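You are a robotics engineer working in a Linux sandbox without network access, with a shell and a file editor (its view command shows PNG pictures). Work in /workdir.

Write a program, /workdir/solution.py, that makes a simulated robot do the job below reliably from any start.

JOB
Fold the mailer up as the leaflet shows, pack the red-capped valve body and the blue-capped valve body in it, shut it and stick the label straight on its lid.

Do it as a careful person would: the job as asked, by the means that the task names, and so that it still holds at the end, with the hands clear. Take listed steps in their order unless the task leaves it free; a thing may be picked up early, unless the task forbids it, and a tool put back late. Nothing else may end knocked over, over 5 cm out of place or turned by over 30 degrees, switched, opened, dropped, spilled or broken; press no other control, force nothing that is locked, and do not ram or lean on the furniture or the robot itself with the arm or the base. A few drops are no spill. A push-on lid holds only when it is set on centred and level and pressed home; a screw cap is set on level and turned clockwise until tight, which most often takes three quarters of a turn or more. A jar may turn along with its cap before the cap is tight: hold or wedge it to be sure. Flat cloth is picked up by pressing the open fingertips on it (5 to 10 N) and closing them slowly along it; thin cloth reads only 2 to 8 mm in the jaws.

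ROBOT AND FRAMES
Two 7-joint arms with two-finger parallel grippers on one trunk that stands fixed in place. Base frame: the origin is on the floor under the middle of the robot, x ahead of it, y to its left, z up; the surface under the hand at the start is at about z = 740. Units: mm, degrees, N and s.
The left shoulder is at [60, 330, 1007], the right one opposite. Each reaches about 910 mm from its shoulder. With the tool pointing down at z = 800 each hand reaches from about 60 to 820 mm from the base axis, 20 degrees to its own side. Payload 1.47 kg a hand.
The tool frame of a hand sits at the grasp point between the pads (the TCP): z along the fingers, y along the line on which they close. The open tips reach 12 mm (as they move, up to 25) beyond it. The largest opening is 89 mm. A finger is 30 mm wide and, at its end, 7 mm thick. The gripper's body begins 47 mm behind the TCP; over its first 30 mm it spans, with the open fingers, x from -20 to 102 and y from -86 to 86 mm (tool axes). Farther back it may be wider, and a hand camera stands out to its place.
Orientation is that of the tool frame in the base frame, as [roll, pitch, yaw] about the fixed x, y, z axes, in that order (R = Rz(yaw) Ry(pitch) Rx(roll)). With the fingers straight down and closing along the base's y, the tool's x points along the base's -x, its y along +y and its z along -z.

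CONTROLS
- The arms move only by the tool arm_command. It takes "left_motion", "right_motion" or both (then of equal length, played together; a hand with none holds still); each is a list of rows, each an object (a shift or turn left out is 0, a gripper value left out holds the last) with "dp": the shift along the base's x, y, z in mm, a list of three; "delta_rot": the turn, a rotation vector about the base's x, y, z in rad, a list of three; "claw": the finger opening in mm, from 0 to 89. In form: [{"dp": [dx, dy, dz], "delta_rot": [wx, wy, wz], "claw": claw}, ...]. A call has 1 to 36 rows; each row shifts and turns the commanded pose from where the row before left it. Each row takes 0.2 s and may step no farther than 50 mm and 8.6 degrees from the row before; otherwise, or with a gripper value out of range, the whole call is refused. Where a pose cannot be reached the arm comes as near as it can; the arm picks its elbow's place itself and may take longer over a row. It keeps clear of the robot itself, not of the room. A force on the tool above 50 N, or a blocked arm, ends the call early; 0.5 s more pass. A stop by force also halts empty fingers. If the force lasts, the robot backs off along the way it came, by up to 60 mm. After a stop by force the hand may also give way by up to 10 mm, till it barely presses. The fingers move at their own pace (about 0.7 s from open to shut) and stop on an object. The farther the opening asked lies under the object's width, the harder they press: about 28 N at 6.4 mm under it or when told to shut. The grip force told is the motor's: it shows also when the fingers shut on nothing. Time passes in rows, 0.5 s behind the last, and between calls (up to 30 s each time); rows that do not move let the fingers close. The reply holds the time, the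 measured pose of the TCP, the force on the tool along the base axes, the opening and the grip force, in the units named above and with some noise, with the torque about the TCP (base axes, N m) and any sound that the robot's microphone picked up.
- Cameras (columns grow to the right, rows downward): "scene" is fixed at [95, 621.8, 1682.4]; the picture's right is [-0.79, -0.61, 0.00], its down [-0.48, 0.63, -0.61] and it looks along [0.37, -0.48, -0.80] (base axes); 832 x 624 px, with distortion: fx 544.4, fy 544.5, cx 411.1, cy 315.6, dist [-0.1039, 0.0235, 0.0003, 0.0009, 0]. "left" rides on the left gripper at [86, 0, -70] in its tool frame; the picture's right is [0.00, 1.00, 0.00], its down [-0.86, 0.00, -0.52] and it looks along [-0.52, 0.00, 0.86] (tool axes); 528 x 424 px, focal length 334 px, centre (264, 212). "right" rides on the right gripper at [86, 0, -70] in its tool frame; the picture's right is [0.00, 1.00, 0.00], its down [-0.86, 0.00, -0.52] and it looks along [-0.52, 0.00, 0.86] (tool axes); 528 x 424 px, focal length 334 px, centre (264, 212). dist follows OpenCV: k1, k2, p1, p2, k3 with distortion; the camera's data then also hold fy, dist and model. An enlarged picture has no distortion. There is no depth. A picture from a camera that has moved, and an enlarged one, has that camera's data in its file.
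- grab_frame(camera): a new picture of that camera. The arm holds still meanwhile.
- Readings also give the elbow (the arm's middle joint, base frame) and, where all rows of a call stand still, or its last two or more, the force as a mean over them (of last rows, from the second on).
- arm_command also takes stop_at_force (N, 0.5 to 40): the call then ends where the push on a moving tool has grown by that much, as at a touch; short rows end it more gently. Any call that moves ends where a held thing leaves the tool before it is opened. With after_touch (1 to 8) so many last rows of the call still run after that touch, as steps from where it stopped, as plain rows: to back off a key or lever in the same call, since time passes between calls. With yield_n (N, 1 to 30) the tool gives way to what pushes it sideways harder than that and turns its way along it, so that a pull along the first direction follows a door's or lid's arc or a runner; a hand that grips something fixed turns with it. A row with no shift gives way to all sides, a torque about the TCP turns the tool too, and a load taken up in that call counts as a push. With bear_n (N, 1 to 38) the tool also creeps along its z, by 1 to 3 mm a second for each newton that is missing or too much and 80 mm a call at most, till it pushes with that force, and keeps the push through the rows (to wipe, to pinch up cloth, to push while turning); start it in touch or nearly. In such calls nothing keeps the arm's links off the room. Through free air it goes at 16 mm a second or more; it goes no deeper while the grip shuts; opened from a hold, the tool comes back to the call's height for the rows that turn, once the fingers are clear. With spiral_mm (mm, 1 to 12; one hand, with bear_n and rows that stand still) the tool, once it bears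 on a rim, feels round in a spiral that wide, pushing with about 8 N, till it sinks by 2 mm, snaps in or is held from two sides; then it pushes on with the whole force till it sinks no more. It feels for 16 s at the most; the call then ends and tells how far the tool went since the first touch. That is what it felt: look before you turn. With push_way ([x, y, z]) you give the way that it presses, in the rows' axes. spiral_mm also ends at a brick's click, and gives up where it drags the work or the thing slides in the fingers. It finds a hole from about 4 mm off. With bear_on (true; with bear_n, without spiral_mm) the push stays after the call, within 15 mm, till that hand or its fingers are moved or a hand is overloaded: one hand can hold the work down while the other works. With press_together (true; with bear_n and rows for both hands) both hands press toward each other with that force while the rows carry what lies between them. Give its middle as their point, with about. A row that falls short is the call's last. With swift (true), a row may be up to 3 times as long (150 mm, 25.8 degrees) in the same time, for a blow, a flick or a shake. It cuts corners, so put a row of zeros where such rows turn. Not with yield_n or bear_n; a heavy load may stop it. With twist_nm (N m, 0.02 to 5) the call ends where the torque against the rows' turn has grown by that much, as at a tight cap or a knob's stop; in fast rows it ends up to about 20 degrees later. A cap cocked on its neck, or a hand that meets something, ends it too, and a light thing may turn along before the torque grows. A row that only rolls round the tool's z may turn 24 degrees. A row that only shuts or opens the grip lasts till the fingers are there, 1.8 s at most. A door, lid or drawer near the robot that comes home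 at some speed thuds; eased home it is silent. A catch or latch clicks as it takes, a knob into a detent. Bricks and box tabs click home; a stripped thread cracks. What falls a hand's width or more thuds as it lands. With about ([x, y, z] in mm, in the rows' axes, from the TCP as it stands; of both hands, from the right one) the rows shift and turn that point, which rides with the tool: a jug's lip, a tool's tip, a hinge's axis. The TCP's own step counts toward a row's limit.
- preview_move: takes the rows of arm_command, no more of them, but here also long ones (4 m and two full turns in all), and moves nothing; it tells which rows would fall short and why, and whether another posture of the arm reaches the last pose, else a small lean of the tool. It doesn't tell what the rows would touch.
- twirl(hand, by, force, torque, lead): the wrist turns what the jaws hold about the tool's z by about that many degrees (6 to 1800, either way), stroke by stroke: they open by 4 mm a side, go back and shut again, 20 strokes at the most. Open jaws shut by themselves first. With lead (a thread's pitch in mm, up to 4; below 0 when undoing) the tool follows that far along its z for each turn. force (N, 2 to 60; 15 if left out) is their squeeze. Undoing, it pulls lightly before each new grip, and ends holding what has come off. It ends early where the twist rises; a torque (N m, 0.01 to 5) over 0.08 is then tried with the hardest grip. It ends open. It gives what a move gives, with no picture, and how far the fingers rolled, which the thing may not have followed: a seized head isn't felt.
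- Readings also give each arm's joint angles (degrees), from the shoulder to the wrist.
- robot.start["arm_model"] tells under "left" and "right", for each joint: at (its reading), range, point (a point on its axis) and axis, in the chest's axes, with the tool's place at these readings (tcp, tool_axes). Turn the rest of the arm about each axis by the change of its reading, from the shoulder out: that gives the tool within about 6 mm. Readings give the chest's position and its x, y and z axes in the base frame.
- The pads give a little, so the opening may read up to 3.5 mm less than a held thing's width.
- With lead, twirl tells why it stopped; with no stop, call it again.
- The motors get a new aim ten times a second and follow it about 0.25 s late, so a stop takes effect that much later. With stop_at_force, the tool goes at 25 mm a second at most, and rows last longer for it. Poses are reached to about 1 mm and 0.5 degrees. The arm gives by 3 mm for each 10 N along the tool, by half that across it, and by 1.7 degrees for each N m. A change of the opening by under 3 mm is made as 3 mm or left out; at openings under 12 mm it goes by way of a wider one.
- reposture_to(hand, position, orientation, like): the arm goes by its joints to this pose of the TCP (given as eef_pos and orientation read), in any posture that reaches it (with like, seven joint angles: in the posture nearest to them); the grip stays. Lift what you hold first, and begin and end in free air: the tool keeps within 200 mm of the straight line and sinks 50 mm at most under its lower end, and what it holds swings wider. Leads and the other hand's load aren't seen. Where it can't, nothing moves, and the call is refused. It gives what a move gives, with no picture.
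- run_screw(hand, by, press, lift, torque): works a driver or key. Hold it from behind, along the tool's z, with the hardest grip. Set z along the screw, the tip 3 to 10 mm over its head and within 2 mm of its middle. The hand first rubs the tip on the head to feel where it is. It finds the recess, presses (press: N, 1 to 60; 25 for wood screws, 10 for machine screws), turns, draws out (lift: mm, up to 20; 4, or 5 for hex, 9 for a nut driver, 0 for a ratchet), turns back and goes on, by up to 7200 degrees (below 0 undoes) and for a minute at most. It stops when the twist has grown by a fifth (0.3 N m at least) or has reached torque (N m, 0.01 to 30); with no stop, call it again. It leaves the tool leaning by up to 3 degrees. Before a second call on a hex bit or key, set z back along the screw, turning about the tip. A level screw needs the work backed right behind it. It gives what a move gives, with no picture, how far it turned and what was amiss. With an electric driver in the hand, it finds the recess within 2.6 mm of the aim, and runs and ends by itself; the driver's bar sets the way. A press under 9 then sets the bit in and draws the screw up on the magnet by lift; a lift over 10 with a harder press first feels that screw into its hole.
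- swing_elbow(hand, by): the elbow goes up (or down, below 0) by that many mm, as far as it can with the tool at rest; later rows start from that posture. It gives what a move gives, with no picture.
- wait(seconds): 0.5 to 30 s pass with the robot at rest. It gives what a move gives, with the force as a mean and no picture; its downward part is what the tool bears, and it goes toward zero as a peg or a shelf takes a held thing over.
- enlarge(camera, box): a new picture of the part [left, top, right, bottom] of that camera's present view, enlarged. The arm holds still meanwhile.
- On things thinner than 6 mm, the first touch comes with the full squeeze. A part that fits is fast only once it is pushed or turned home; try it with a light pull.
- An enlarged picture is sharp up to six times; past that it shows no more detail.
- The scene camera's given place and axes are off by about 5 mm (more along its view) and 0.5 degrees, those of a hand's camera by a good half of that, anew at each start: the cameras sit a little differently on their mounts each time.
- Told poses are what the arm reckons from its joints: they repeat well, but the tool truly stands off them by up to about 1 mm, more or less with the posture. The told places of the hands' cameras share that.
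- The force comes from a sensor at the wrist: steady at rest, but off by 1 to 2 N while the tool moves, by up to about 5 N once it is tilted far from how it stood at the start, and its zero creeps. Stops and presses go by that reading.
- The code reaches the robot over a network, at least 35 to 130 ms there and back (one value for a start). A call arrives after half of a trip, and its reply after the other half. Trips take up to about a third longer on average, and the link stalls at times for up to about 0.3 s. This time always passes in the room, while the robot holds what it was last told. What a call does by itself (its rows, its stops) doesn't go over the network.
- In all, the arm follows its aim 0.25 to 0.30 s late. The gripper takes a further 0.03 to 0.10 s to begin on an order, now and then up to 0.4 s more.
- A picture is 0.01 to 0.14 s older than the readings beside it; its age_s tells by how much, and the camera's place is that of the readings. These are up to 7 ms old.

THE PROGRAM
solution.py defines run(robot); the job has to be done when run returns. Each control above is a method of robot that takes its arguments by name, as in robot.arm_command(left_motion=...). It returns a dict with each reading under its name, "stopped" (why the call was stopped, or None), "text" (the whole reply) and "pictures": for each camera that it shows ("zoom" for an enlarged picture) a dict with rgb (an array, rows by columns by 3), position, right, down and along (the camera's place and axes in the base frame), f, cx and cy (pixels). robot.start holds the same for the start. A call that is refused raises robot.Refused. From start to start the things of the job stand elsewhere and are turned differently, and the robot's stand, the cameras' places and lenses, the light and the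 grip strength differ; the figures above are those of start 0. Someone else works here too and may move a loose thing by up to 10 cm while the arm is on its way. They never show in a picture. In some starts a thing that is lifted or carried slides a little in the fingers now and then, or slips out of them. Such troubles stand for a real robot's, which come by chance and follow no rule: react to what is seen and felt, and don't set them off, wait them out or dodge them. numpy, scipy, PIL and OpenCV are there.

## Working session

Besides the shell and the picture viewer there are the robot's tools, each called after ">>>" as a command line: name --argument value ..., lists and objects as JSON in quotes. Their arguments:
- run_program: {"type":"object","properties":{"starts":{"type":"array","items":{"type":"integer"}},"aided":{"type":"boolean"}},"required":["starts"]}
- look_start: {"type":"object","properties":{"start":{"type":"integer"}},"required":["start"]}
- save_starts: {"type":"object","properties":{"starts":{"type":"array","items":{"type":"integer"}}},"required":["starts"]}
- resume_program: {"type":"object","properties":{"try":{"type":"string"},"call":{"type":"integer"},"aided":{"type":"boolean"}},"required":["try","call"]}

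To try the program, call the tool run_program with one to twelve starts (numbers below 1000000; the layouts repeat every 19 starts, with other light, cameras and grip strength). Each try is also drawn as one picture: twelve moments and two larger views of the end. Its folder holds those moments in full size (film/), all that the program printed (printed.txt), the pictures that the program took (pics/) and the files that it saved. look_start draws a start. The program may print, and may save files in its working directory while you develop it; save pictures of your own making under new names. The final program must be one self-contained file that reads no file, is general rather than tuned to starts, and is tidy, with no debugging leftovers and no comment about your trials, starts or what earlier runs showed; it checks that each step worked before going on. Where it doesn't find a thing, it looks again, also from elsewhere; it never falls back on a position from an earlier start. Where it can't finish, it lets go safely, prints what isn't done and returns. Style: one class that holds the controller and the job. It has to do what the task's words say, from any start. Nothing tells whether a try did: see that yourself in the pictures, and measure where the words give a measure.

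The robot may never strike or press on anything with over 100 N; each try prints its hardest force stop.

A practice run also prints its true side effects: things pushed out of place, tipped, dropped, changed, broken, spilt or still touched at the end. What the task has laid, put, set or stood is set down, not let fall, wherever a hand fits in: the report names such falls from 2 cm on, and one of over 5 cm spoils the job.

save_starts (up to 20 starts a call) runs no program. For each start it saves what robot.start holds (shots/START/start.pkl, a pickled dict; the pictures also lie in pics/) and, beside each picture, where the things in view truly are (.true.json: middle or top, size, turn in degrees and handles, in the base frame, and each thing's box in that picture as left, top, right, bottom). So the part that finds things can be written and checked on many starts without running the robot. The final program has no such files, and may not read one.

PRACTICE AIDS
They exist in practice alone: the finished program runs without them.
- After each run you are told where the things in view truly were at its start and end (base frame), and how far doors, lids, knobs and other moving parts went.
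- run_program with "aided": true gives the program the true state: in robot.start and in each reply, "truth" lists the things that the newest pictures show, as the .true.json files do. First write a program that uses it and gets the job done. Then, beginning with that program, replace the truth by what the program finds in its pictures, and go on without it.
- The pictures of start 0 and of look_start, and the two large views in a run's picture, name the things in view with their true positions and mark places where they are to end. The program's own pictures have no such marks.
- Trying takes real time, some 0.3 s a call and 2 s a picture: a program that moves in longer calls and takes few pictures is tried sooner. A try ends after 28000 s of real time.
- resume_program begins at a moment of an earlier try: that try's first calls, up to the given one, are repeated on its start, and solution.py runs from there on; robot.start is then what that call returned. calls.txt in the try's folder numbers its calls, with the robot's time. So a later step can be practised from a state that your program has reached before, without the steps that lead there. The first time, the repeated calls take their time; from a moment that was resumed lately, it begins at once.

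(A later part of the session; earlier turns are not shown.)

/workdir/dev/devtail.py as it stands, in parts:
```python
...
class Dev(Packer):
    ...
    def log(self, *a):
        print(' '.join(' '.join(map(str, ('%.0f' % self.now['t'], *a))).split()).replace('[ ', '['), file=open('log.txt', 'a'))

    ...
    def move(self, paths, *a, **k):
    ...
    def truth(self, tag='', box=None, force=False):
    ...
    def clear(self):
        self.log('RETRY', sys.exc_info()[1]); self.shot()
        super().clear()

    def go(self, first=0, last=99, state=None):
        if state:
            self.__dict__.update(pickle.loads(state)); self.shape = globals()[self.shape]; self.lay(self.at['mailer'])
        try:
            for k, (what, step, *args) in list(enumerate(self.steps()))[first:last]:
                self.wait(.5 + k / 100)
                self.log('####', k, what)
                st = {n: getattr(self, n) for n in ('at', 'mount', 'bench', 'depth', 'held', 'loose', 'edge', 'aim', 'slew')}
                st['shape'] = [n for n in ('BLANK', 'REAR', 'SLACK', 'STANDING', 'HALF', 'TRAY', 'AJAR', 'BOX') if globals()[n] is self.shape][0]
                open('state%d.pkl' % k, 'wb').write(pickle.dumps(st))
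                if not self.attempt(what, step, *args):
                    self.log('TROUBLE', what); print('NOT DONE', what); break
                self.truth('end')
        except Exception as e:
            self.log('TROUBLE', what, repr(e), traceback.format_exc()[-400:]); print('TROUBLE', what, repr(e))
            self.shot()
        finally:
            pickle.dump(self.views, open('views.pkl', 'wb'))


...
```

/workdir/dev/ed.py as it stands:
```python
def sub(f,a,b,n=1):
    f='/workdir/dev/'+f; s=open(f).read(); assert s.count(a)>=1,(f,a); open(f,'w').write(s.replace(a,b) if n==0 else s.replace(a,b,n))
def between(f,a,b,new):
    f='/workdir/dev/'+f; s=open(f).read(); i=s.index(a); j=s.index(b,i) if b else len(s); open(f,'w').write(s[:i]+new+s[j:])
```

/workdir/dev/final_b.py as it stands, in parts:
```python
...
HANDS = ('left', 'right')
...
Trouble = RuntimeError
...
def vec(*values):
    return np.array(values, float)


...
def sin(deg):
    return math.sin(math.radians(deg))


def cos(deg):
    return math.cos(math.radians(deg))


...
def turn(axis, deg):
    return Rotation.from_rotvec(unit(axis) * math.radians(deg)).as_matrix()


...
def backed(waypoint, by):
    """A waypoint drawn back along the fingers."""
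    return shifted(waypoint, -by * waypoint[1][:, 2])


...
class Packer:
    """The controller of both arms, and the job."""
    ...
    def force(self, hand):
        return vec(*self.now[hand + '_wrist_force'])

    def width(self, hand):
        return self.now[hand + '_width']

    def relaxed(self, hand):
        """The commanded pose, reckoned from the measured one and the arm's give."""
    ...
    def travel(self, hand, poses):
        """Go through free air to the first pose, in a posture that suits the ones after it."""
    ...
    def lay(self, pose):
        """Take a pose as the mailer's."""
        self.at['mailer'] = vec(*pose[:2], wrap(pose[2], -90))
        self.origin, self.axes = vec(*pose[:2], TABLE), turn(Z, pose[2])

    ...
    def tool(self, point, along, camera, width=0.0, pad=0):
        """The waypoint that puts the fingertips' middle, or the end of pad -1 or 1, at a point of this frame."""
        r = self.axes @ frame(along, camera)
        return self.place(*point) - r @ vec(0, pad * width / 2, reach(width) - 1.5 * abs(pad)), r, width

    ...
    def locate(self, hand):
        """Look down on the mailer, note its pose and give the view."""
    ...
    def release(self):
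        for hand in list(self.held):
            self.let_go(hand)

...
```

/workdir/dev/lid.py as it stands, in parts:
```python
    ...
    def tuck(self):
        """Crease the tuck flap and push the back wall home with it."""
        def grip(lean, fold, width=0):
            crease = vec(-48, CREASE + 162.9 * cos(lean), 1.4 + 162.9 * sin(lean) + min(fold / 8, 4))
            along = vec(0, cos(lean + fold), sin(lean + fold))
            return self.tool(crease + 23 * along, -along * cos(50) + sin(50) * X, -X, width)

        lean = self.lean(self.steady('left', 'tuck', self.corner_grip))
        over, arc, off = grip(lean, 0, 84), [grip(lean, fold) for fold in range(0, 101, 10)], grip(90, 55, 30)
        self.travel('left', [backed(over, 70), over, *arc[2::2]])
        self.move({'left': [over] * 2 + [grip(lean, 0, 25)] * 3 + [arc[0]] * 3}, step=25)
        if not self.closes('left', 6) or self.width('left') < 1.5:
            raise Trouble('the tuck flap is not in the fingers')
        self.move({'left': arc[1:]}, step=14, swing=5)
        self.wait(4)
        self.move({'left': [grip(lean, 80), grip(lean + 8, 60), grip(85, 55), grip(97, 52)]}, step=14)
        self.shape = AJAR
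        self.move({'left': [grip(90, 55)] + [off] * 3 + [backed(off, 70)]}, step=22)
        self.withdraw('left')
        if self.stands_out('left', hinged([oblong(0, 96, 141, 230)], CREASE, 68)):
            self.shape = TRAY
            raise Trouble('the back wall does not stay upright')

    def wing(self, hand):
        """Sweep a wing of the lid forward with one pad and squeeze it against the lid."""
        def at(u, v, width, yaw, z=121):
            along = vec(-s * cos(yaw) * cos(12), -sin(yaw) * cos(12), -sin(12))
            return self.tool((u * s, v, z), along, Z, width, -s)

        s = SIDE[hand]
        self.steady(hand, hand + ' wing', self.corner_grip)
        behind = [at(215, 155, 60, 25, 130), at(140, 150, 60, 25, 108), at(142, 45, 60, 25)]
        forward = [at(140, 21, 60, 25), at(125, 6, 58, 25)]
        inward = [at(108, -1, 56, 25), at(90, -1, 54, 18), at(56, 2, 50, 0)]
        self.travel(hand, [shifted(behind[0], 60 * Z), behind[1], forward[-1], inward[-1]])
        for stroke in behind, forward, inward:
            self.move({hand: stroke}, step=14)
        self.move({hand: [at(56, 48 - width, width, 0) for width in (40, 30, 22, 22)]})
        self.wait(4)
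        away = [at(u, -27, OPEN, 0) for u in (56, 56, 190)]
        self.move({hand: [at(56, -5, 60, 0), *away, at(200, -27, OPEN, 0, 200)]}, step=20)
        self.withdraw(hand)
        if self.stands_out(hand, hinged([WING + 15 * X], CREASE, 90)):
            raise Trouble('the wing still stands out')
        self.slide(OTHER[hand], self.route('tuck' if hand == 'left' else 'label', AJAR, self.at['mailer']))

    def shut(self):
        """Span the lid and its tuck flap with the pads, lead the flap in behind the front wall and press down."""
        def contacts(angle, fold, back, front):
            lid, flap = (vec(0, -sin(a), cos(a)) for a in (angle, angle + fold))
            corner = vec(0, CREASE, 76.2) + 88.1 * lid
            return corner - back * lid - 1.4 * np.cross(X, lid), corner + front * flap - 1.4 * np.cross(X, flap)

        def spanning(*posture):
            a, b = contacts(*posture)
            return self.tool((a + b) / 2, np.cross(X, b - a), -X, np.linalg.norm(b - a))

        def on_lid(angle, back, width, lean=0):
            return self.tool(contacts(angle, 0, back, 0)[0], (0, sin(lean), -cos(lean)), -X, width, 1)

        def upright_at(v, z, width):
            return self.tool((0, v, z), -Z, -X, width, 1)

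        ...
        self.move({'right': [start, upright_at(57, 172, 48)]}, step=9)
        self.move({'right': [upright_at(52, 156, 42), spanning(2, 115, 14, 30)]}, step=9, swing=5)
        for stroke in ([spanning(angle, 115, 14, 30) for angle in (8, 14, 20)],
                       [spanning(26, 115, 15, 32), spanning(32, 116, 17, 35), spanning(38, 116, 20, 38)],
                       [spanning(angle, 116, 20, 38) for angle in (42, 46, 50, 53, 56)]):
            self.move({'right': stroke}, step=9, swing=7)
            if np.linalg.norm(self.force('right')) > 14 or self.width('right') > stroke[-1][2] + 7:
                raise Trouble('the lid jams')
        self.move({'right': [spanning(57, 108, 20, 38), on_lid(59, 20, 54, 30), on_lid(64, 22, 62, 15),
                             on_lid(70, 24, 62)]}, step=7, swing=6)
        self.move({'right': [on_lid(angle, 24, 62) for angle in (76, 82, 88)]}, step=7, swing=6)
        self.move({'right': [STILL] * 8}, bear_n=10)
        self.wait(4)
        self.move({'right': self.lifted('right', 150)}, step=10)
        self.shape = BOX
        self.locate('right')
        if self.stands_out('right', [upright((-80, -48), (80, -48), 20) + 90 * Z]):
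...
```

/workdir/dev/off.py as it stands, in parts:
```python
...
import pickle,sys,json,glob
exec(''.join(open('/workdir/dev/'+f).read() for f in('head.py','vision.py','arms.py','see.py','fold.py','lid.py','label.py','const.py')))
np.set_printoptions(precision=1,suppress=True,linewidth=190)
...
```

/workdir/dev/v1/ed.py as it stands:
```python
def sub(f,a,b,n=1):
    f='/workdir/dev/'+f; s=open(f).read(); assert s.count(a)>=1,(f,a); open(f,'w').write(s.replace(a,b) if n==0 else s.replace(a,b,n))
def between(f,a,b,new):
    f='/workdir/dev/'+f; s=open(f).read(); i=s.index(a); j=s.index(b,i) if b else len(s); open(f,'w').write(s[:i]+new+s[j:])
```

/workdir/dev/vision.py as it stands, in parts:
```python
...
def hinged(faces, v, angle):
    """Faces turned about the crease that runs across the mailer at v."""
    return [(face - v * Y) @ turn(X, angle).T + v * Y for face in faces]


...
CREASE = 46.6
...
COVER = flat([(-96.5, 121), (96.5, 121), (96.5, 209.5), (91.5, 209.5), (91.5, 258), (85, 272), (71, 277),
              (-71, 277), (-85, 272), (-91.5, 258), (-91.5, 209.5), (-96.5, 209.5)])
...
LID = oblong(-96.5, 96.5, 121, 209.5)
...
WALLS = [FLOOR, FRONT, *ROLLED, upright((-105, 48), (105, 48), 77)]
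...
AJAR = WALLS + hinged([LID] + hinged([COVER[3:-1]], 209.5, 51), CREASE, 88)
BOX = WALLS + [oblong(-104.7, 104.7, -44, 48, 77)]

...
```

```bash
cd /workdir; cut -c1-135 runs/102_start1027/log.txt
```

```text
622 #### 12 shutting the lid
629 cleared 493,94,741/-89/0 bw=91 fw=91 liw=96 llw=94 lwt=83 l=21 rlw=94 rwt=87 tf=65
633 fit card [495.8 96.2 -88.7] 0.32 true [493. 94. -89.]
633 fit card [467.2 98.9 -104.7] 0.13 true [493. 94. -89.]
638 fit card [495.1 96.1 -88.6] 0.34 true [493. 94. -89.]
638 fit card [469. 101.7 -103.3] 0.19 true [493. 94. -89.]
642 fit card [493.9 95.9 -88.6] 0.36 true [493. 94. -89.]
648 . shut r [0.1 32.5 170.8] F [-1 -1 0] w 46.7 g 0
648 493,94,741/-89/0 bw=91 fw=91 liw=96 llw=94 lwt=83 l=21 riw=93 rlw=94 rwt=87 tf=65
650 . shut r [-0.2 29.8 158. ] F [2 -4 9] w 30.0 g 2
650 493,94,742/-89/1 bw=88 fw=91 liw=96 llw=94 lwt=83 l=27 riw=93 rlw=94 rwt=87 tf=65
652 . shut r [-2. 7.1 143.4] F [-1 -4 7] w 29.3 g 2
652 501,96,741/-90/0 bw=89 fw=91 liw=96 llw=94 lwt=83 l=47 riw=93 rlw=94 rwt=87 tf=65
653 . shut r [-1.2 -10.9 119.5] F [-3 -1 4] w 36.5 g 0
653 504,95,741/-90/0 bw=91 fw=91 liw=96 llw=94 lwt=83 l=68 riw=93 rlw=94 rwt=87 tf=65
655 . shut r [-0.6 -21.7 98.8] F [-3 -3 3] w 36.9 g 0
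655 505,95,741/-90/0 bw=91 fw=91 liw=96 llw=94 lwt=84 l=84 riw=93 rlw=94 rwt=87 tf=65
658 . shut r [0.8 -43.7 94.7] F [-1 0 2] w 61.9 g 0
658 505,95,741/-90/0 bw=91 fw=91 liw=96 llw=94 lwt=84 l=75 riw=93 rlw=94 rwt=87 tf=65
659 . shut r [0.4 -44.6 80.6] F [0 1 8] w 62.7 g 2
659 505,95,741/-90/0 bw=91 fw=91 liw=96 llw=94 lwt=84 l=86 riw=93 rlw=94 rwt=87 tf=56
662 . shut r [0.4 -43.6 79.5] F [1 2 10] w 63.1 g 4
662 505,95,741/-90/0 bw=91 fw=91 liw=96 llw=94 lwt=84 l=86 riw=93 rlw=94 rwt=87 tf=53
669 . shut r [0.3 -48.3 126. ] F [-1 -1 0] w 61.6 g 1
669 504,95,741/-90/0 bw=91 fw=91 liw=96 llw=94 lwt=84 l=55 riw=93 rlw=94 rwt=87 tf=52
673 fit card [502.5 97. -89.9] 0.56 true [504. 95. -90.]
677 stands_out right True
677 RETRY the lid is not down
677 504,95,741/-90/0 bw=91 liw=96 llw=94 lwt=84 l=52 riw=93 rlw=94 rwt=87 tf=52
685 fit card [507.3 97.1 -90. ] 0.32 true [504. 95. -90.]
685 fit card [467.1 104.6 -114.2] 0.24 true [504. 95. -90.]
690 fit card [507. 97.2 -89.9] 0.35 true [504. 95. -90.]
690 fit card [473.8 100.7 -108.4] 0.21 true [504. 95. -90.]
694 fit card [504.9 97.5 -90.3] 0.43 true [504. 95. -90.]
701 . shut r [0.3 32.9 171. ] F [-1 -1 0] w 49.8 g 0
701 504,95,741/-90/0 bw=91 fw=91 liw=96 llw=94 lwt=84 l=52 riw=93 rlw=94 rwt=87 tf=52
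702 . shut r [-0. 30.9 151.6] F [-1 -1 0] w 29.6 g 0
702 504,95,741/-90/0 bw=91 fw=91 liw=96 llw=94 lwt=84 l=52 riw=93 rlw=94 rwt=87 tf=52
704 . shut r [0.1 8.9 143.6] F [-1 -1 0] w 29.6 g 0
704 504,95,741/-90/0 bw=91 fw=91 liw=96 llw=94 lwt=84 l=52 riw=93 rlw=94 rwt=87 tf=52
706 . shut r [0.3 -10.2 121.5] F [-2 0 1] w 36.5 g 0
706 504,95,741/-90/0 bw=91 fw=91 liw=96 llw=94 lwt=84 l=66 riw=93 rlw=94 rwt=87 tf=52
708 . shut r [0.8 -20.7 102.5] F [-2 0 3] w 36.5 g 0
708 504,95,741/-90/0 bw=91 fw=91 liw=96 llw=94 lwt=84 l=84 riw=93 rlw=94 rwt=87 tf=52
711 . shut r [0.2 -43.9 99. ] F [-1 0 1] w 62.3 g 0
711 504,95,741/-90/0 bw=91 fw=91 liw=96 llw=94 lwt=84 l=68 riw=93 rlw=94 rwt=87 tf=60
712 . shut r [0.2 -46.8 81.1] F [-1 0 4] w 62.7 g 0
712 504,95,741/-90/0 bw=91 fw=91 liw=96 llw=94 lwt=84 l=85 riw=93 rlw=94 rwt=87 tf=59
714 . shut r [0.3 -43.6 78.5] F [0 2 9] w 63.8 g 4
714 504,95,741/-90/0 bw=91 fw=91 liw=96 llw=94 lwt=84 l=86 riw=93 rlw=94 rwt=87 tf=56
721 . shut r [0.7 -48.5 124.2] F [-1 -1 0] w 61.9 g 0
721 504,95,741/-90/0 bw=91 fw=91 liw=96 llw=94 lwt=84 l=53 riw=93 rlw=94 rwt=87 tf=54
725 fit card [502.9 96.8 -90. ] 0.55 true [504. 95. -90.]
728 stands_out right True
728 RETRY the lid is not down
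728 504,95,741/-90/0 bw=91 liw=96 llw=94 lwt=84 l=53 riw=93 rlw=94 rwt=87 tf=54
736 fit card [502.8 97. -90.1] 0.32 true [504. 95. -90.]
736 fit card [472. 103.8 -109.8] 0.2 true [504. 95. -90.]
741 fit card [507.1 97.3 -90. ] 0.34 true [504. 95. -90.]
741 fit card [507.1 97.3 -90. ] 0.34 true [504. 95. -90.]
745 fit card [503. 97.7 -90.3] 0.38 true [504. 95. -90.]
752 . shut r [0.1 32.9 171.9] F [-1 -1 0] w 46.7 g 0
752 504,95,741/-90/0 bw=91 fw=91 liw=96 llw=94 lwt=84 l=53 riw=93 rlw=94 rwt=87 tf=54
754 . shut r [-0.2 30.6 150.6] F [-1 -1 0] w 28.9 g 0
754 504,95,741/-90/0 bw=91 fw=91 liw=96 llw=94 lwt=84 l=53 riw=93 rlw=94 rwt=87 tf=54
756 . shut r [0.6 8.6 142.6] F [-2 -1 0] w 28.9 g 0
756 504,95,741/-90/0 bw=91 fw=91 liw=96 llw=94 lwt=84 l=53 riw=93 rlw=94 rwt=87 tf=54
758 . shut r [0.3 -9.3 121.2] F [-2 0 1] w 36.9 g 0
758 504,95,741/-90/0 bw=91 fw=91 liw=96 llw=94 lwt=84 l=67 riw=93 rlw=94 rwt=87 tf=54
760 . shut r [0.7 -20.9 101.8] F [-2 -1 3] w 36.5 g 0
760 504,95,741/-90/0 bw=91 fw=91 liw=96 llw=94 lwt=84 l=85 riw=93 rlw=94 rwt=87 tf=54
763 . shut r [0.1 -43.9 98.7] F [-1 0 1] w 61.6 g 1
763 504,95,741/-90/0 bw=91 fw=91 liw=96 llw=94 lwt=84 l=69 riw=93 rlw=94 rwt=87 tf=59
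764 . shut r [-0.2 -46.7 80.8] F [-1 0 5] w 61.9 g 1
764 504,95,741/-90/0 bw=91 fw=91 liw=96 llw=94 lwt=84 l=85 riw=93 rlw=94 rwt=87 tf=59
767 . shut r [-0.3 -44. 78.7] F [-1 2 9] w 63.1 g 3
767 504,95,741/-90/0 bw=91 fw=91 liw=96 llw=94 lwt=84 l=86 riw=93 rlw=94 rwt=87 tf=56
773 . shut r [0.2 -48.5 125. ] F [-1 0 0] w 61.6 g 0
773 504,95,741/-90/0 bw=91 fw=91 liw=96 llw=94 lwt=84 l=53 riw=93 rlw=94 rwt=87 tf=53
778 fit card [502.7 97.3 -90. ] 0.56 true [504. 95. -90.]
782 stands_out right True
782 RETRY the lid is not down
782 504,95,741/-90/0 bw=91 liw=96 llw=94 lwt=84 l=53 riw=93 rlw=94 rwt=87 tf=53
787 TROUBLE shutting the lid
```

```bash
cd /workdir/dev; cat > /tmp/e.py <<'E'
from ed import *
sub('vision.py',"BOX = WALLS","DROOPING = WALLS + hinged(hinged([LID] + hinged([COVER[3:-1]], 209.5, 64), 121, 21), CREASE, 90)\nBOX = WALLS")
between('lid.py',"        def contacts(angle","        def spanning","""        def contacts(angle, fold, back, front):
            lid, flap = (vec(0, -sin(a), cos(a)) for a in (angle, angle + fold))
            corner = hinge + 88.1 * lid
            return corner - back * lid - 1.4 * np.cross(X, lid), corner + front * flap - 1.4 * np.cross(X, flap)

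""")
between('lid.py',"        def upright_at(","        self.move({'right': [spanning(57, 108","""        def behind_lid(gap, height, width):
            tilt = turn(X, droop)
            return self.tool(hinge + tilt @ vec(0, gap, height), tilt @ -Z, -X, width, 1)

        self.release()
        self.locate('right')
        hinge, droop = vec(0, CREASE, 76.2), 21 if self.shape is DROOPING else 0
        start = behind_lid(15.4, 124, 50)
        self.travel('right', [backed(start, 40), start, spanning(50, 117, 30, 42), on_lid(90, 24, 62)])
        self.move({'right': [start, behind_lid(10.4, 96, 48)]}, step=9)
        self.move({'right': [behind_lid(5.4, 80, 42), spanning(droop + 2, 115, 14, 30)]}, step=9, swing=5)
        for stroke in ([spanning(max(angle, droop + 2), 115, 14, 30) for angle in (8, 14, 20)],
                       [spanning(26, 115, 15, 32), spanning(32, 116, 17, 35), spanning(38, 116, 20, 38)],
                       [spanning(angle, 116, 20, 38) for angle in (42, 46, 50, 53, 56)]):
            self.move({'right': stroke}, step=9, swing=7)
            if np.linalg.norm(self.force('right')) > 14 or self.width('right') > stroke[-1][2] + 7:
                self.shape = DROOPING  # A lid that was half way down springs back only in part.
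                raise Trouble('the lid jams')
""")
sub('lid.py',"            self.shape = AJAR\n            raise Trouble('the lid is not down')","            self.shape = DROOPING\n            raise Trouble('the lid is not down')")
sub('devtail.py',"'AJAR', 'BOX'","'AJAR', 'DROOPING', 'BOX'")
E
PYTHONPATH=. python3 /tmp/e.py; cd ..; cat > dev/x7.py <<'E'
def _attempt(self, what, step, *a):
    self.held = {}; self.lay(vec(493.5,95,-89)); self.aim = {h: self.relaxed(h) for h in HANDS}; self.T['x']=1
    Packer.clear(self); self.truth('cleared', force=True); self.shape = DROOPING
    try: step(*a); return True
    except Trouble as t: self.log('RETRY', t); return False
Dev.attempt = _attempt
E
V="shut" dev/rs 097 1027 12 13 x7.py
```

```text
resume at call 345
```

>>> resume_program --try "096_start1027" --call 332 --aided true

```text
start 1027: the program ran to its end; ended at 667 s after 39 calls; force stops 0; side effects: none; picture: runs/103_start1027/film.png
truly, at the start (base frame, mm): mailer middle [512.0, -7.0, 741.0], turned -84.0 degrees; red-capped valve body middle [693.0, 255.0, 767.0], turned 63.0 degrees; mailer inside top [516.0, -7.0, 743.0], turned -84.0 degrees; blue-capped valve body middle [667.0, 352.0, 767.0], turned 175.0 degrees; label middle [636.0, -392.0, 815.0], turned -66.0 degrees; mailer left inner wall middle [489.0, 218.0, 741.0], turned to 0.0 degrees (shut 90.0, open 0.0); mailer left wall top middle [493.0, 179.0, 741.0], turned to 0.0 degrees (shut 90.0, open 0.0); mailer right front ear middle [442.0, -140.0, 741.0], turned to -0.0 degrees (shut 90.0, open 0.0); mailer left outer wall middle [497.0, 138.0, 741.0], turned to -0.0 degrees (shut 90.0, open 0.0); mailer right wall top middle [530.0, -193.0, 741.0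], turned to 0.0 degrees (shut 90.0, open 0.0); mailer right outer wall middle [526.0, -152.0, 741.0], turned to -0.0 degrees (shut 90.0, open 0.0); mailer right inner wall middle [534.0, -233.0, 741.0], turned to 0.0 degrees (shut 90.0, open 0.0); mailer left front ear middle [417.0, 109.0, 741.0], turned to -0.0 degrees (shut 90.0, open 0.0); mailer left back ear middle [581.0, 126.0, 741.0], turned to 0.0 degrees (shut 90.0, open 0.0); mailer front wall middle [428.0, -15.0, 741.0], turned to -0.0 degrees (shut 90.0, open 0.0); mailer right back ear middle [606.0, -124.0, 741.0], turned to 0.0 degrees (shut 90.0, open 0.0)
truly, at the end (base frame, mm): mailer middle [496.0, 94.0, 741.0], turned -88.0 degrees; red-capped valve body middle [501.0, 53.0, 770.0], turned 91.0 degrees; blue-capped valve body middle [504.0, 133.0, 770.0], turned 92.0 degrees; label middle [636.0, -392.0, 815.0], turned -66.0 degrees; mailer left wall top middle [493.0, 199.0, 817.0], turned to 83.4 degrees (shut 90.0, open 0.0); mailer right wall top middle [499.0, -11.0, 817.0], turned to 86.8 degrees (shut 90.0, open 0.0); mailer left lid wing middle [497.0, 190.0, 788.0], turned to 93.7 degrees (shut 90.0, open 0.0); mailer left outer wall middle [493.0, 203.0, 779.0], turned to 89.7 degrees (shut 90.0, open 0.0); mailer left inner wall middle [494.0, 196.0, 781.0], turned to 96.0 degrees (shut 90.0, open 0.0); mailer right lid wing middle [502.0, -1.0, 788.0], turned to 94.5 degrees (shut 90.0, open 0.0); mailer right outer wall middle [499.0, -14.0, 779.0], turned to 89.6 degrees (shut 90.0, open 0.0); mailer right inner wall middle [499.0, -7.0, 780.0], turned to 92.7 degrees (shut 90.0, open 0.0); mailer lid middle [496.0, 94.0, 815.0], turned to 91.5 degrees (shut 90.0, open 0.0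); mailer right front ear middle [472.0, -12.0, 778.0], turned to 89.4 degrees (shut 90.0, open 0.0); mailer back wall middle [542.0, 95.0, 779.0], turned to 91.0 degrees (shut 90.0, open 0.0); mailer front wall middle [449.0, 93.0, 779.0], turned to 89.3 degrees (shut 90.0, open 0.0)
truly, parts that move: mailer left inner wall turns from 90 (shut) to 0 (open) degrees: 0 at the start, 0 to 96.8 on the way, 96 at the end; mailer left wall top turns from 90 (shut) to 0 (open) degrees: 0 at the start, 0 to 83.4 on the way, 83.4 at the end; mailer right front ear turns from 90 (shut) to 0 (open) degrees: -0 at the start, -0 to 89.4 on the way, 89.4 at the end; mailer left outer wall turns from 90 (shut) to 0 (open) degrees: -0 at the start, -0 to 89.7 on the way, 89.7 at the end; mailer right wall top turns from 90 (shut) to 0 (open) degrees: 0 at the start, 0 to 86.9 on the way, 86.8 at the end; mailer right outer wall turns from 90 (shut) to 0 (open) degrees: -0 at the start, -0 to 89.7 on the way, 89.6 at the end; mailer right inner wall turns from 90 (shut) to 0 (open) degrees: 0 at the start, 0 to 92.7 on the way, 92.7 at the end; mailer left front ear turns from 90 (shut) to 0 (open) degrees: -0 at the start, -0 to -0 on the way, -0 at the end
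```

```bash
cd /workdir; sed 's/liw.*l=/l=/; s/riw.*tf/tf/' runs/103_start1027/log.txt | cut -c1-100
```

```text
622 #### 12 shutting the lid
629 cleared 493,94,741/-89/0 bw=91 fw=91 l=21 rlw=94 rwt=87 tf=65
632 fit card [491.1 95.9 -88.6] 0.73 true [493. 94. -89.]
639 . shut r [-0.4 0.1 160.3] F [-1 -1 2] w 47.1 g 1
639 493,94,741/-89/0 bw=91 fw=91 l=22 tf=82
641 . shut r [-1. 4.5 143. ] F [-1 -3 5] w 28.9 g 4
641 493,95,741/-89/0 bw=88 fw=91 l=27 tf=106
642 . shut r [-1. 4.4 142.9] F [-1 -3 5] w 29.3 g 3
642 493,95,741/-89/0 bw=88 fw=91 l=28 tf=106
644 . shut r [-0.5 -11.2 122. ] F [-1 -3 4] w 36.1 g 0
644 493,95,741/-89/0 bw=90 fw=91 l=46 tf=110
645 . shut r [-0.6 -21.4 102.6] F [-3 -1 3] w 36.9 g 1
645 496,94,741/-88/0 bw=91 fw=90 l=57 tf=111
648 . shut r [-0.9 -43.5 99.5] F [0 -1 3] w 61.9 g 1
648 496,94,741/-88/0 bw=91 fw=89 l=69 tf=106
649 . shut r [-1. -48.4 78.8] F [-1 -1 3] w 61.9 g 0
649 496,94,741/-88/0 bw=91 fw=89 l=88 tf=92
652 . shut r [-0.8 -44.7 72.3] F [-1 1 8] w 63.1 g 3
652 496,94,741/-88/0 bw=91 fw=89 l=92 tf=88
658 . shut r [-0.4 -47.8 125.7] F [-1 -1 0] w 61.6 g 0
658 496,94,741/-88/0 bw=91 fw=89 l=92 tf=88
664 fit card [495.6 94. -88.6] 0.89 true [496. 94. -88.]
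667 stands_out right False
667 end 496,94,741/-88/0 bw=91 fw=89 l=92 riw=93 rlw=94 rwt=87 label 636,-392,815/-66/0
```

```bash
cd /workdir; cat > dev/x7.py <<'E'
def _attempt(self, what, step, *a):
    self.lay(vec(493.5,95,-89)); self.aim = {h: self.relaxed(h) for h in HANDS}; self.T['x']=1
    def locate(hand):
        v = Packer.locate(self, hand); self.lay(vec(492.3 + BIAS, 95, -88.4)); return v
    self.locate = locate
    def move(paths, *a, **k):
        p = paths.get('right')
        if isinstance(p, list) and len(p) == 5 and k.get('swing') == 7:
            for q in p[:2], p[2:]:
                Dev.move(self, {'right': q}, *a, **k); self.truth('  mid', force=True)
            return
        r = Dev.move(self, paths, *a, **k)
        if k.get('swing') == 7: self.truth('  mid', force=True)
        return r
    self.move = move
    try: step(*a); return True
    except Trouble as t: self.log('RETRY', t); return False
Dev.attempt = _attempt
BIAS = -3
E
dev/rs 097 1027 12 13 x7.py
```

```text
resume at call 345
```

>>> resume_program --try "096_start1027" --call 318 --aided true

```text
start 1027: the program ran to its end; ended at 645 s after 34 calls; force stops 0; side effects: none; picture: runs/104_start1027/film.png
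truly, at the start (base frame, mm): mailer middle [512.0, -7.0, 741.0], turned -84.0 degrees; red-capped valve body middle [693.0, 255.0, 767.0], turned 63.0 degrees; mailer inside top [516.0, -7.0, 743.0], turned -84.0 degrees; blue-capped valve body middle [667.0, 352.0, 767.0], turned 175.0 degrees; label middle [636.0, -392.0, 815.0], turned -66.0 degrees; mailer left inner wall middle [489.0, 218.0, 741.0], turned to 0.0 degrees (shut 90.0, open 0.0); mailer left wall top middle [493.0, 179.0, 741.0], turned to 0.0 degrees (shut 90.0, open 0.0); mailer right front ear middle [442.0, -140.0, 741.0], turned to -0.0 degrees (shut 90.0, open 0.0); mailer left outer wall middle [497.0, 138.0, 741.0], turned to -0.0 degrees (shut 90.0, open 0.0); mailer right wall top middle [530.0, -193.0, 741.0], turned to 0.0 degrees (shut 90.0, open 0.0); mailer right outer wall middle [526.0, -152.0, 741.0], turned to -0.0 degrees (shut 90.0, open 0.0); mailer right inner wall middle [534.0, -233.0, 741.0], turned to 0.0 degrees (shut 90.0, open 0.0); mailer left front ear middle [417.0, 109.0, 741.0], turned to -0.0 degrees (shut 90.0, open 0.0); mailer left back ear middle [581.0, 126.0, 741.0], turned to 0.0 degrees (shut 90.0, open 0.0); mailer front wall middle [428.0, -15.0, 741.0], turned to -0.0 degrees (shut 90.0, open 0.0); mailer right back ear middle [606.0, -124.0, 741.0], turned to 0.0 degrees (shut 90.0, open 0.0)
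truly, at the end (base frame, mm): mailer middle [493.0, 94.0, 741.0], turned -88.0 degrees; label middle [636.0, -392.0, 815.0], turned -66.0 degrees; mailer left wall top middle [490.0, 200.0, 817.0], turned to 82.9 degrees (shut 90.0, open 0.0); mailer right wall top middle [496.0, -11.0, 817.0], turned to 87.0 degrees (shut 90.0, open 0.0); mailer left lid wing middle [493.0, 190.0, 788.0], turned to 93.4 degrees (shut 90.0, open 0.0); mailer left outer wall middle [490.0, 203.0, 779.0], turned to 89.7 degrees (shut 90.0, open 0.0); mailer left inner wall middle [490.0, 196.0, 781.0], turned to 96.5 degrees (shut 90.0, open 0.0); mailer right lid wing middle [499.0, 0.0, 788.0], turned to 94.5 degrees (shut 90.0, open 0.0); mailer right outer wall middle [496.0, -14.0, 779.0], turned to 89.6 degrees (shut 90.0, open 0.0); mailer lid middle [493.0, 94.0, 815.0], turned to 91.5 degrees (shut 90.0, open 0.0); mailer back wall middle [539.0, 96.0, 779.0], turned to 91.0 degrees (shut 90.0, open 0.0); mailer front wall middle [446.0, 93.0, 779.0], turned to 89.3 degrees (shut 90.0, open 0.0); mailer tuck flap middle [449.0, 93.0, 778.0], turned to 88.2 degrees (shut 90.0, open 0.0); label feeder middle [679.0, -372.0, 777.0], turned -66.0 degrees
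truly, parts that move: mailer left inner wall turns from 90 (shut) to 0 (open) degrees: 0 at the start, 0 to 96.8 on the way, 96.5 at the end; mailer left wall top turns from 90 (shut) to 0 (open) degrees: 0 at the start, 0 to 82.9 on the way, 82.9 at the end; mailer right front ear turns from 90 (shut) to 0 (open) degrees: -0 at the start, -0 to -0 on the way, -0 at the end; mailer left outer wall turns from 90 (shut) to 0 (open) degrees: -0 at the start, -0 to 89.7 on the way, 89.7 at the end; mailer right wall top turns from 90 (shut) to 0 (open) degrees: 0 at the start, 0 to 87.1 on the way, 87 at the end; mailer right outer wall turns from 90 (shut) to 0 (open) degrees: -0 at the start, -0 to 89.6 on the way, 89.6 at the end; mailer right inner wall turns from 90 (shut) to 0 (open) degrees: 0 at the start, 0 to 92.5 on the way, 92.5 at the end; mailer left front ear turns from 90 (shut) to 0 (open) degrees: -0 at the start, -0 to 89.4 on the way, 89.4 at the end
```

```bash
cd /workdir; sed -i 's/BIAS = -3/BIAS = 3/' dev/x7.py; dev/rs 097 1027 12 13 x7.py
```

```text
resume at call 345
```

>>> resume_program --try "096_start1027" --call 318 --aided true

```text
start 1027: the program ran to its end; ended at 623 s after 20 calls; force stops 0; side effects: fo box lid is still touched; fo box flap is still touched; fo red does not stay where it was left; fo box does not stay where it was left; fo blue does not stay where it was left; picture: runs/105_start1027/film.png
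truly, at the start (base frame, mm): mailer middle [512.0, -7.0, 741.0], turned -84.0 degrees; red-capped valve body middle [693.0, 255.0, 767.0], turned 63.0 degrees; mailer inside top [516.0, -7.0, 743.0], turned -84.0 degrees; blue-capped valve body middle [667.0, 352.0, 767.0], turned 175.0 degrees; label middle [636.0, -392.0, 815.0], turned -66.0 degrees; mailer left inner wall middle [489.0, 218.0, 741.0], turned to 0.0 degrees (shut 90.0, open 0.0); mailer left wall top middle [493.0, 179.0, 741.0], turned to 0.0 degrees (shut 90.0, open 0.0); mailer right front ear middle [442.0, -140.0, 741.0], turned to -0.0 degrees (shut 90.0, open 0.0); mailer left outer wall middle [497.0, 138.0, 741.0], turned to -0.0 degrees (shut 90.0, open 0.0); mailer right wall top middle [530.0, -193.0, 741.0], turned to 0.0 degrees (shut 90.0, open 0.0); mailer right outer wall middle [526.0, -152.0, 741.0], turned to -0.0 degrees (shut 90.0, open 0.0); mailer right inner wall middle [534.0, -233.0, 741.0], turned to 0.0 degrees (shut 90.0, open 0.0); mailer left front ear middle [417.0, 109.0, 741.0], turned to -0.0 degrees (shut 90.0, open 0.0); mailer left back ear middle [581.0, 126.0, 741.0], turned to 0.0 degrees (shut 90.0, open 0.0); mailer front wall middle [428.0, -15.0, 741.0], turned to -0.0 degrees (shut 90.0, open 0.0); mailer right back ear middle [606.0, -124.0, 741.0], turned to 0.0 degrees (shut 90.0, open 0.0)
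truly, at the end (base frame, mm): mailer middle [500.0, 96.0, 743.0], turned -88.0 degrees; label middle [636.0, -392.0, 815.0], turned -66.0 degrees; mailer tuck flap middle [466.0, 95.0, 849.0], turned to 112.0 degrees (shut 90.0, open 0.0); mailer lid middle [510.0, 96.0, 850.0], turned to 43.7 degrees (shut 90.0, open 0.0); mailer front wall middle [453.0, 94.0, 779.0], turned to 91.0 degrees (shut 90.0, open 0.0); mailer left lid wing middle [490.0, 191.0, 829.0], turned to 93.5 degrees (shut 90.0, open 0.0); mailer right lid wing middle [496.0, 1.0, 829.0], turned to 94.5 degrees (shut 90.0, open 0.0); mailer left wall top middle [494.0, 201.0, 818.0], turned to 83.4 degrees (shut 90.0, open 0.0); mailer back wall middle [545.0, 97.0, 782.0], turned to 91.0 degrees (shut 90.0, open 0.0); mailer right wall top middle [501.0, -9.0, 818.0], turned to 86.7 degrees (shut 90.0, open 0.0); mailer left inner wall middle [495.0, 197.0, 782.0], turned to 96.0 degrees (shut 90.0, open 0.0); mailer left outer wall middle [495.0, 204.0, 780.0], turned to 89.7 degrees (shut 90.0, open 0.0); mailer right outer wall middle [503.0, -13.0, 780.0], turned to 89.7 degrees (shut 90.0, open 0.0)
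truly, parts that move: mailer left inner wall turns from 90 (shut) to 0 (open) degrees: 0 at the start, 0 to 96.8 on the way, 96 at the end; mailer left wall top turns from 90 (shut) to 0 (open) degrees: 0 at the start, 0 to 83.4 on the way, 83.4 at the end; mailer right front ear turns from 90 (shut) to 0 (open) degrees: -0 at the start, -0 to -0 on the way, -0 at the end; mailer left outer wall turns from 90 (shut) to 0 (open) degrees: -0 at the start, -0 to 89.7 on the way, 89.7 at the end; mailer right wall top turns from 90 (shut) to 0 (open) degrees: 0 at the start, 0 to 87.1 on the way, 86.7 at the end; mailer right outer wall turns from 90 (shut) to 0 (open) degrees: -0 at the start, -0 to 89.7 on the way, 89.7 at the end; mailer right inner wall turns from 90 (shut) to 0 (open) degrees: 0 at the start, 0 to 92.8 on the way, 92.8 at the end; mailer left front ear turns from 90 (shut) to 0 (open) degrees: -0 at the start, -0 to 89.4 on the way, 89.4 at the end
NOT DONE shutting the lid
```

```bash
cd /workdir; grep -h 'mid\|RETRY\|end\|shut r' runs/10[45]_start1027/log.txt | sed 's/liw.*l=/l=/; s/riw.*tf/tf/' | cut -c1-100
```

```text
617 mid 492,94,741/-88/0 bw=90 fw=90 l=21 tf=109
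619 mid 492,94,741/-88/0 bw=91 fw=90 l=39 tf=114
620 mid 493,94,741/-88/0 bw=91 fw=90 l=47 tf=115
622 mid 493,94,741/-88/0 bw=91 fw=90 l=57 tf=113
645 end 493,94,741/-88/0 bw=91 fw=89 l=92 rlw=94 rwt=87 tf=88 label 636,-392,815/-66/0
617 mid 492,94,741/-88/0 bw=90 fw=90 l=18 tf=113
620 mid 500,96,741/-88/0 bw=91 fw=90 l=41 tf=113
622 mid 500,96,741/-88/0 bw=91 fw=90 l=44 tf=111
623 mid 500,96,743/-88/2 bw=91 fw=91 l=44 tf=112
623 RETRY the lid jams
```

```bash
cd /workdir/dev; cat > /tmp/e.py <<'E'
from ed import *
sub('lid.py',"[at(56, 48 - width, width, 0) for width in (40, 30, 22, 22)]","[at(56, 46.5 - width, width, 0) for width in (40, 30, 23.5, 23.5)]")
E
PYTHONPATH=. python3 /tmp/e.py; cd ..; cat > dev/x7.py <<'E'
_shut = Dev.shut
def shut(self):
    def locate(hand):
        v = Packer.locate(self, hand); self.truth('pre', force=True); self.lay(P_(self.T['mailer']) + (BIAS, 0, 0)); return v
    self.locate = locate
    def move(paths, *a, **k):
        p = paths.get('right')
        if isinstance(p, list) and len(p) == 5 and k.get('swing') == 7:
            for q in p[:2], p[2:]:
                Dev.move(self, {'right': q}, *a, **k); self.truth('  mid', force=True)
            return
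        r = Dev.move(self, paths, *a, **k)
        if k.get('swing') == 7: self.truth('  mid', force=True)
        return r
    self.move = move
    _shut(self)
Dev.shut = shut
def P_(t): return vec(*t['centre'][:2], t['yaw'])
BIAS = 3
E
dev/rs 097 1027 10 13 x7.py
```

```text
resume at call 291
```

>>> resume_program --try "097_start1027" --call 291 --aided true

```text
start 1027: the program ran to its end; ended at 658 s after 89 calls; force stops 0; side effects: none; picture: runs/106_start1027/film.png
truly, at the start (base frame, mm): mailer middle [512.0, -7.0, 741.0], turned -84.0 degrees; red-capped valve body middle [693.0, 255.0, 767.0], turned 63.0 degrees; mailer inside top [516.0, -7.0, 743.0], turned -84.0 degrees; blue-capped valve body middle [667.0, 352.0, 767.0], turned 175.0 degrees; label middle [636.0, -392.0, 815.0], turned -66.0 degrees; mailer left inner wall middle [489.0, 218.0, 741.0], turned to 0.0 degrees (shut 90.0, open 0.0); mailer left wall top middle [493.0, 179.0, 741.0], turned to 0.0 degrees (shut 90.0, open 0.0); mailer right front ear middle [442.0, -140.0, 741.0], turned to -0.0 degrees (shut 90.0, open 0.0); mailer left outer wall middle [497.0, 138.0, 741.0], turned to -0.0 degrees (shut 90.0, open 0.0); mailer right wall top middle [530.0, -193.0, 741.0], turned to 0.0 degrees (shut 90.0, open 0.0); mailer right outer wall middle [526.0, -152.0, 741.0], turned to -0.0 degrees (shut 90.0, open 0.0); mailer right inner wall middle [534.0, -233.0, 741.0], turned to 0.0 degrees (shut 90.0, open 0.0); mailer left front ear middle [417.0, 109.0, 741.0], turned to -0.0 degrees (shut 90.0, open 0.0); mailer left back ear middle [581.0, 126.0, 741.0], turned to 0.0 degrees (shut 90.0, open 0.0); mailer front wall middle [428.0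, -15.0, 741.0], turned to -0.0 degrees (shut 90.0, open 0.0); mailer right back ear middle [606.0, -124.0, 741.0], turned to 0.0 degrees (shut 90.0, open 0.0)
truly, at the end (base frame, mm): mailer middle [494.0, 82.0, 741.0], turned -89.0 degrees; label middle [636.0, -392.0, 815.0], turned -66.0 degrees; mailer left wall top middle [492.0, 187.0, 817.0], turned to 87.2 degrees (shut 90.0, open 0.0); mailer right wall top middle [495.0, -23.0, 817.0], turned to 87.1 degrees (shut 90.0, open 0.0); mailer left lid wing middle [495.0, 178.0, 788.0], turned to 91.5 degrees (shut 90.0, open 0.0); mailer left outer wall middle [492.0, 191.0, 779.0], turned to 89.6 degrees (shut 90.0, open 0.0); mailer left inner wall middle [492.0, 183.0, 780.0], turned to 92.2 degrees (shut 90.0, open 0.0); mailer right lid wing middle [498.0, -13.0, 788.0], turned to 93.1 degrees (shut 90.0, open 0.0); mailer right outer wall middle [495.0, -26.0, 779.0], turned to 89.6 degrees (shut 90.0, open 0.0); mailer lid middle [494.0, 82.0, 815.0], turned to 91.5 degrees (shut 90.0, open 0.0); mailer back wall middle [539.0, 83.0, 779.0], turned to 91.0 degrees (shut 90.0, open 0.0); mailer front wall middle [447.0, 81.0, 779.0], turned to 89.3 degrees (shut 90.0, open 0.0); mailer tuck flap middle [450.0, 81.0, 778.0], turned to 88.2 degrees (shut 90.0, open 0.0); label feeder middle [679.0, -372.0, 777.0], turned -66.0 degrees
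truly, parts that move: mailer left inner wall turns from 90 (shut) to 0 (open) degrees: 0 at the start, 0 to 111.1 on the way, 92.2 at the end; mailer left wall top turns from 90 (shut) to 0 (open) degrees: 0 at the start, 0 to 100.5 on the way, 87.2 at the end; mailer right front ear turns from 90 (shut) to 0 (open) degrees: -0 at the start, -0 to 147.4 on the way, 89.4 at the end; mailer left outer wall turns from 90 (shut) to 0 (open) degrees: -0 at the start, -0.1 to 90.3 on the way, 89.6 at the end; mailer right wall top turns from 90 (shut) to 0 (open) degrees: 0 at the start, -0.2 to 99.5 on the way, 87.1 at the end; mailer right outer wall turns from 90 (shut) to 0 (open) degrees: -0 at the start, -0 to 90.3 on the way, 89.6 at the end; mailer right inner wall turns from 90 (shut) to 0 (open) degrees: 0 at the start, -0.1 to 110 on the way, 92.3 at the end; mailer left front ear turns from 90 (shut) to 0 (open) degrees: -0 at the start, -0 to 148.4 on the way, 89.4 at the end
```

```bash
cd /workdir; grep -h 'mid\|RETRY\|end\|pre' runs/106_start1027/log.txt | sed 's/[lr]iw=..//g; s/[lr]wt=..//g' | cut -c1-100
```

```text
553 end 520,61,741/-74/0 bw=89 fw=90  l=6   tf=53
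613 end 493,82,741/-89/0 bw=89 fw=90  llw=111  l=6 rlw=93  tf=53
622 pre 493,82,741/-89/0 bw=89  llw=92  l=6  rlw=93  tf=53
632 mid 493,82,741/-89/0 bw=90 fw=90  llw=92  l=18  rlw=93  tf=111
634 mid 493,82,741/-89/0 bw=91 fw=90  llw=92  l=33  rlw=93  tf=120
635 mid 493,82,741/-89/0 bw=91 fw=90  llw=92  l=42  rlw=93  tf=121
636 mid 494,82,741/-89/0 bw=91 fw=90  llw=92  l=54  rlw=93  tf=121
654 pre 494,82,741/-89/0 bw=91 fw=89  llw=92  l=92  rlw=93  tf=88 label 636,-392,815/-66/0
657 end 494,82,741/-89/0 bw=91 fw=89  llw=92  l=92 rlw=93  tf=88 label 636,-392,815/-66/0
```

```bash
cd /workdir; sed -i 's/(40, 30, 23.5, 23.5)/(40, 33, 29, 29)/' dev/lid.py; sed -i 's/BIAS = 3/BIAS = -2/' dev/x7.py; dev/rs 095 1020 10 13 x7.py
```

```text
resume at call 284
```

>>> resume_program --try "095_start1020" --call 284 --aided true

```text
start 1020: the program ran to its end; ended at 610 s after 89 calls; force stops 0; side effects: none; picture: runs/107_start1020/film.png
truly, at the start (base frame, mm): mailer middle [360.0, -38.0, 741.0], turned -115.0 degrees; red-capped valve body middle [324.0, 338.0, 767.0], turned 155.0 degrees; mailer inside top [364.0, -40.0, 743.0], turned -115.0 degrees; blue-capped valve body middle [398.0, 478.0, 767.0], turned 72.0 degrees; label middle [328.0, -341.0, 815.0], turned -68.0 degrees; mailer back wall middle [436.0, -74.0, 741.0], turned to -0.0 degrees (shut 90.0, open 0.0); mailer lid middle [511.0, -109.0, 741.0], turned to -0.0 degrees (shut 90.0, open 0.0); mailer right back ear middle [382.0, -187.0, 741.0], turned to 0.0 degrees (shut 90.0, open 0.0); mailer right lid wing middle [457.0, -220.0, 741.0], turned to 0.0 degrees (shut 90.0, open 0.0); mailer left inner wall middle [456.0, 167.0, 741.0], turned to 0.0 degrees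 (shut 90.0, open 0.0); mailer tuck flap middle [582.0, -142.0, 741.0], turned to -0.0 degrees (shut 90.0, open 0.0); mailer left wall top middle [439.0, 131.0, 741.0], turned to 0.0 degrees (shut 90.0, open 0.0); mailer right outer wall middle [298.0, -170.0, 741.0], turned to -0.0 degrees (shut 90.0, open 0.0); label feeder middle [372.0, -323.0, 777.0], turned -68.0 degrees; mailer left back ear middle [488.0, 41.0, 741.0], turned to 0.0 degrees (shut 90.0, open 0.0); mailer left outer wall middle [422.0, 94.0, 741.0], turned to -0.0 degrees (shut 90.0, open 0.0)
truly, at the end (base frame, mm): mailer middle [460.0, 60.0, 741.0], turned -89.0 degrees; red-capped valve body middle [464.0, 19.0, 770.0], turned 92.0 degrees; blue-capped valve body middle [469.0, 102.0, 770.0], turned 97.0 degrees; label middle [328.0, -341.0, 815.0], turned -68.0 degrees; mailer right wall top middle [462.0, -46.0, 817.0], turned to 82.4 degrees (shut 90.0, open 0.0); mailer left wall top middle [459.0, 165.0, 817.0], turned to 82.9 degrees (shut 90.0, open 0.0); mailer right lid wing middle [465.0, -38.0, 788.0], turned to 89.2 degrees (shut 90.0, open 0.0); mailer right outer wall middle [462.0, -49.0, 779.0], turned to 89.7 degrees (shut 90.0, open 0.0); mailer left lid wing middle [462.0, 157.0, 788.0], turned to 89.2 degrees (shut 90.0, open 0.0); mailer right inner wall middle [462.0, -42.0, 781.0], turned to 97.0 degrees (shut 90.0, open 0.0); mailer left outer wall middle [459.0, 168.0, 779.0], turned to 89.7 degrees (shut 90.0, open 0.0); mailer left inner wall middle [459.0, 161.0, 781.0], turned to 96.6 degrees (shut 90.0, open 0.0); mailer lid middle [461.0, 60.0, 815.0], turned to 91.5 degrees (shut 90.0, open 0.0); mailer back wall middle [506.0, 60.0, 779.0], turned to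 91.0 degrees (shut 90.0, open 0.0); mailer front wall middle [413.0, 59.0, 779.0], turned to 89.3 degrees (shut 90.0, open 0.0); mailer tuck flap middle [416.0, 59.0, 778.0], turned to 88.2 degrees (shut 90.0, open 0.0)
truly, parts that move: mailer back wall turns from 90 (shut) to 0 (open) degrees: -0 at the start, -0 to 125.9 on the way, 91 at the end; mailer lid turns from 90 (shut) to 0 (open) degrees: -0 at the start, -1.9 to 91.5 on the way, 91.5 at the end; mailer right back ear turns from 90 (shut) to 0 (open) degrees: 0 at the start, 0 to 132.8 on the way, 89.4 at the end; mailer right lid wing turns from 90 (shut) to 0 (open) degrees: 0 at the start, 0 to 153.5 on the way, 89.2 at the end; mailer left inner wall turns from 90 (shut) to 0 (open) degrees: 0 at the start, 0 to 109.4 on the way, 96.6 at the end; mailer tuck flap turns from 90 (shut) to 0 (open) degrees: -0 at the start, -0 to 113.1 on the way, 88.2 at the end; mailer left wall top turns from 90 (shut) to 0 (open) degrees: 0 at the start, 0 to 99.6 on the way, 82.9 at the end; mailer right outer wall turns from 90 (shut) to 0 (open) degrees: -0 at the start, -0.4 to 90.2 on the way, 89.7 at the end
```

```bash
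cd /workdir; grep -h 'mid\|RETRY\|end\|pre\|shut r' runs/107_start1020/log.txt | sed 's/[lr]iw=..//g; s/[lr]wt=..//g' | cut -c1-100
```

```text
511 end 398,-26,741/-91/0 bw=90 fw=90  l=-1   tf=50
568 end 459,59,741/-88/0 bw=90 fw=91  llw=107   rlw=89  tf=50
576 pre 460,59,741/-89/0 bw=89 fw=91 llw=87  l=-1  rlw=89  tf=50
585 mid 460,59,741/-89/0 bw=91 fw=91  llw=87  l=19  rlw=89  tf=112
587 mid 460,59,741/-89/0 bw=91 fw=91  llw=88  l=37  rlw=89  tf=112
588 mid 460,59,741/-89/0 bw=91 fw=90  llw=88  l=44  rlw=89  tf=113
590 mid 460,59,741/-89/0 bw=91 fw=89  llw=89  l=56  rlw=89  tf=112
607 pre 460,60,741/-89/0 bw=91 fw=89  llw=89  l=92  rlw=89  tf=88 label 328,-341,815/-68/0
610 end 460,60,741/-89/0 bw=91 fw=89  llw=89  l=92  rlw=89  tf=88 label 328,-341,815/-68/0
```

```bash
cd /workdir; sed -i 's/(40, 33, 29, 29)/(40, 32, 26, 26)/; s/spanning(26, 115, 15, 32), spanning(32, 116, 17, 35), spanning(38, 116, 20, 38)/spanning(26, 117, 15, 32), spanning(32, 119, 17, 35), spanning(38, 120, 20, 38)/; s/spanning(angle, 116, 20, 38)/spanning(angle, 120, 20, 38)/' dev/lid.py; sed -i 's/BIAS = -2/BIAS = -2.5/' dev/x7.py; dev/rs 095 1020 10 13 x7.py
```

```text
resume at call 284
```

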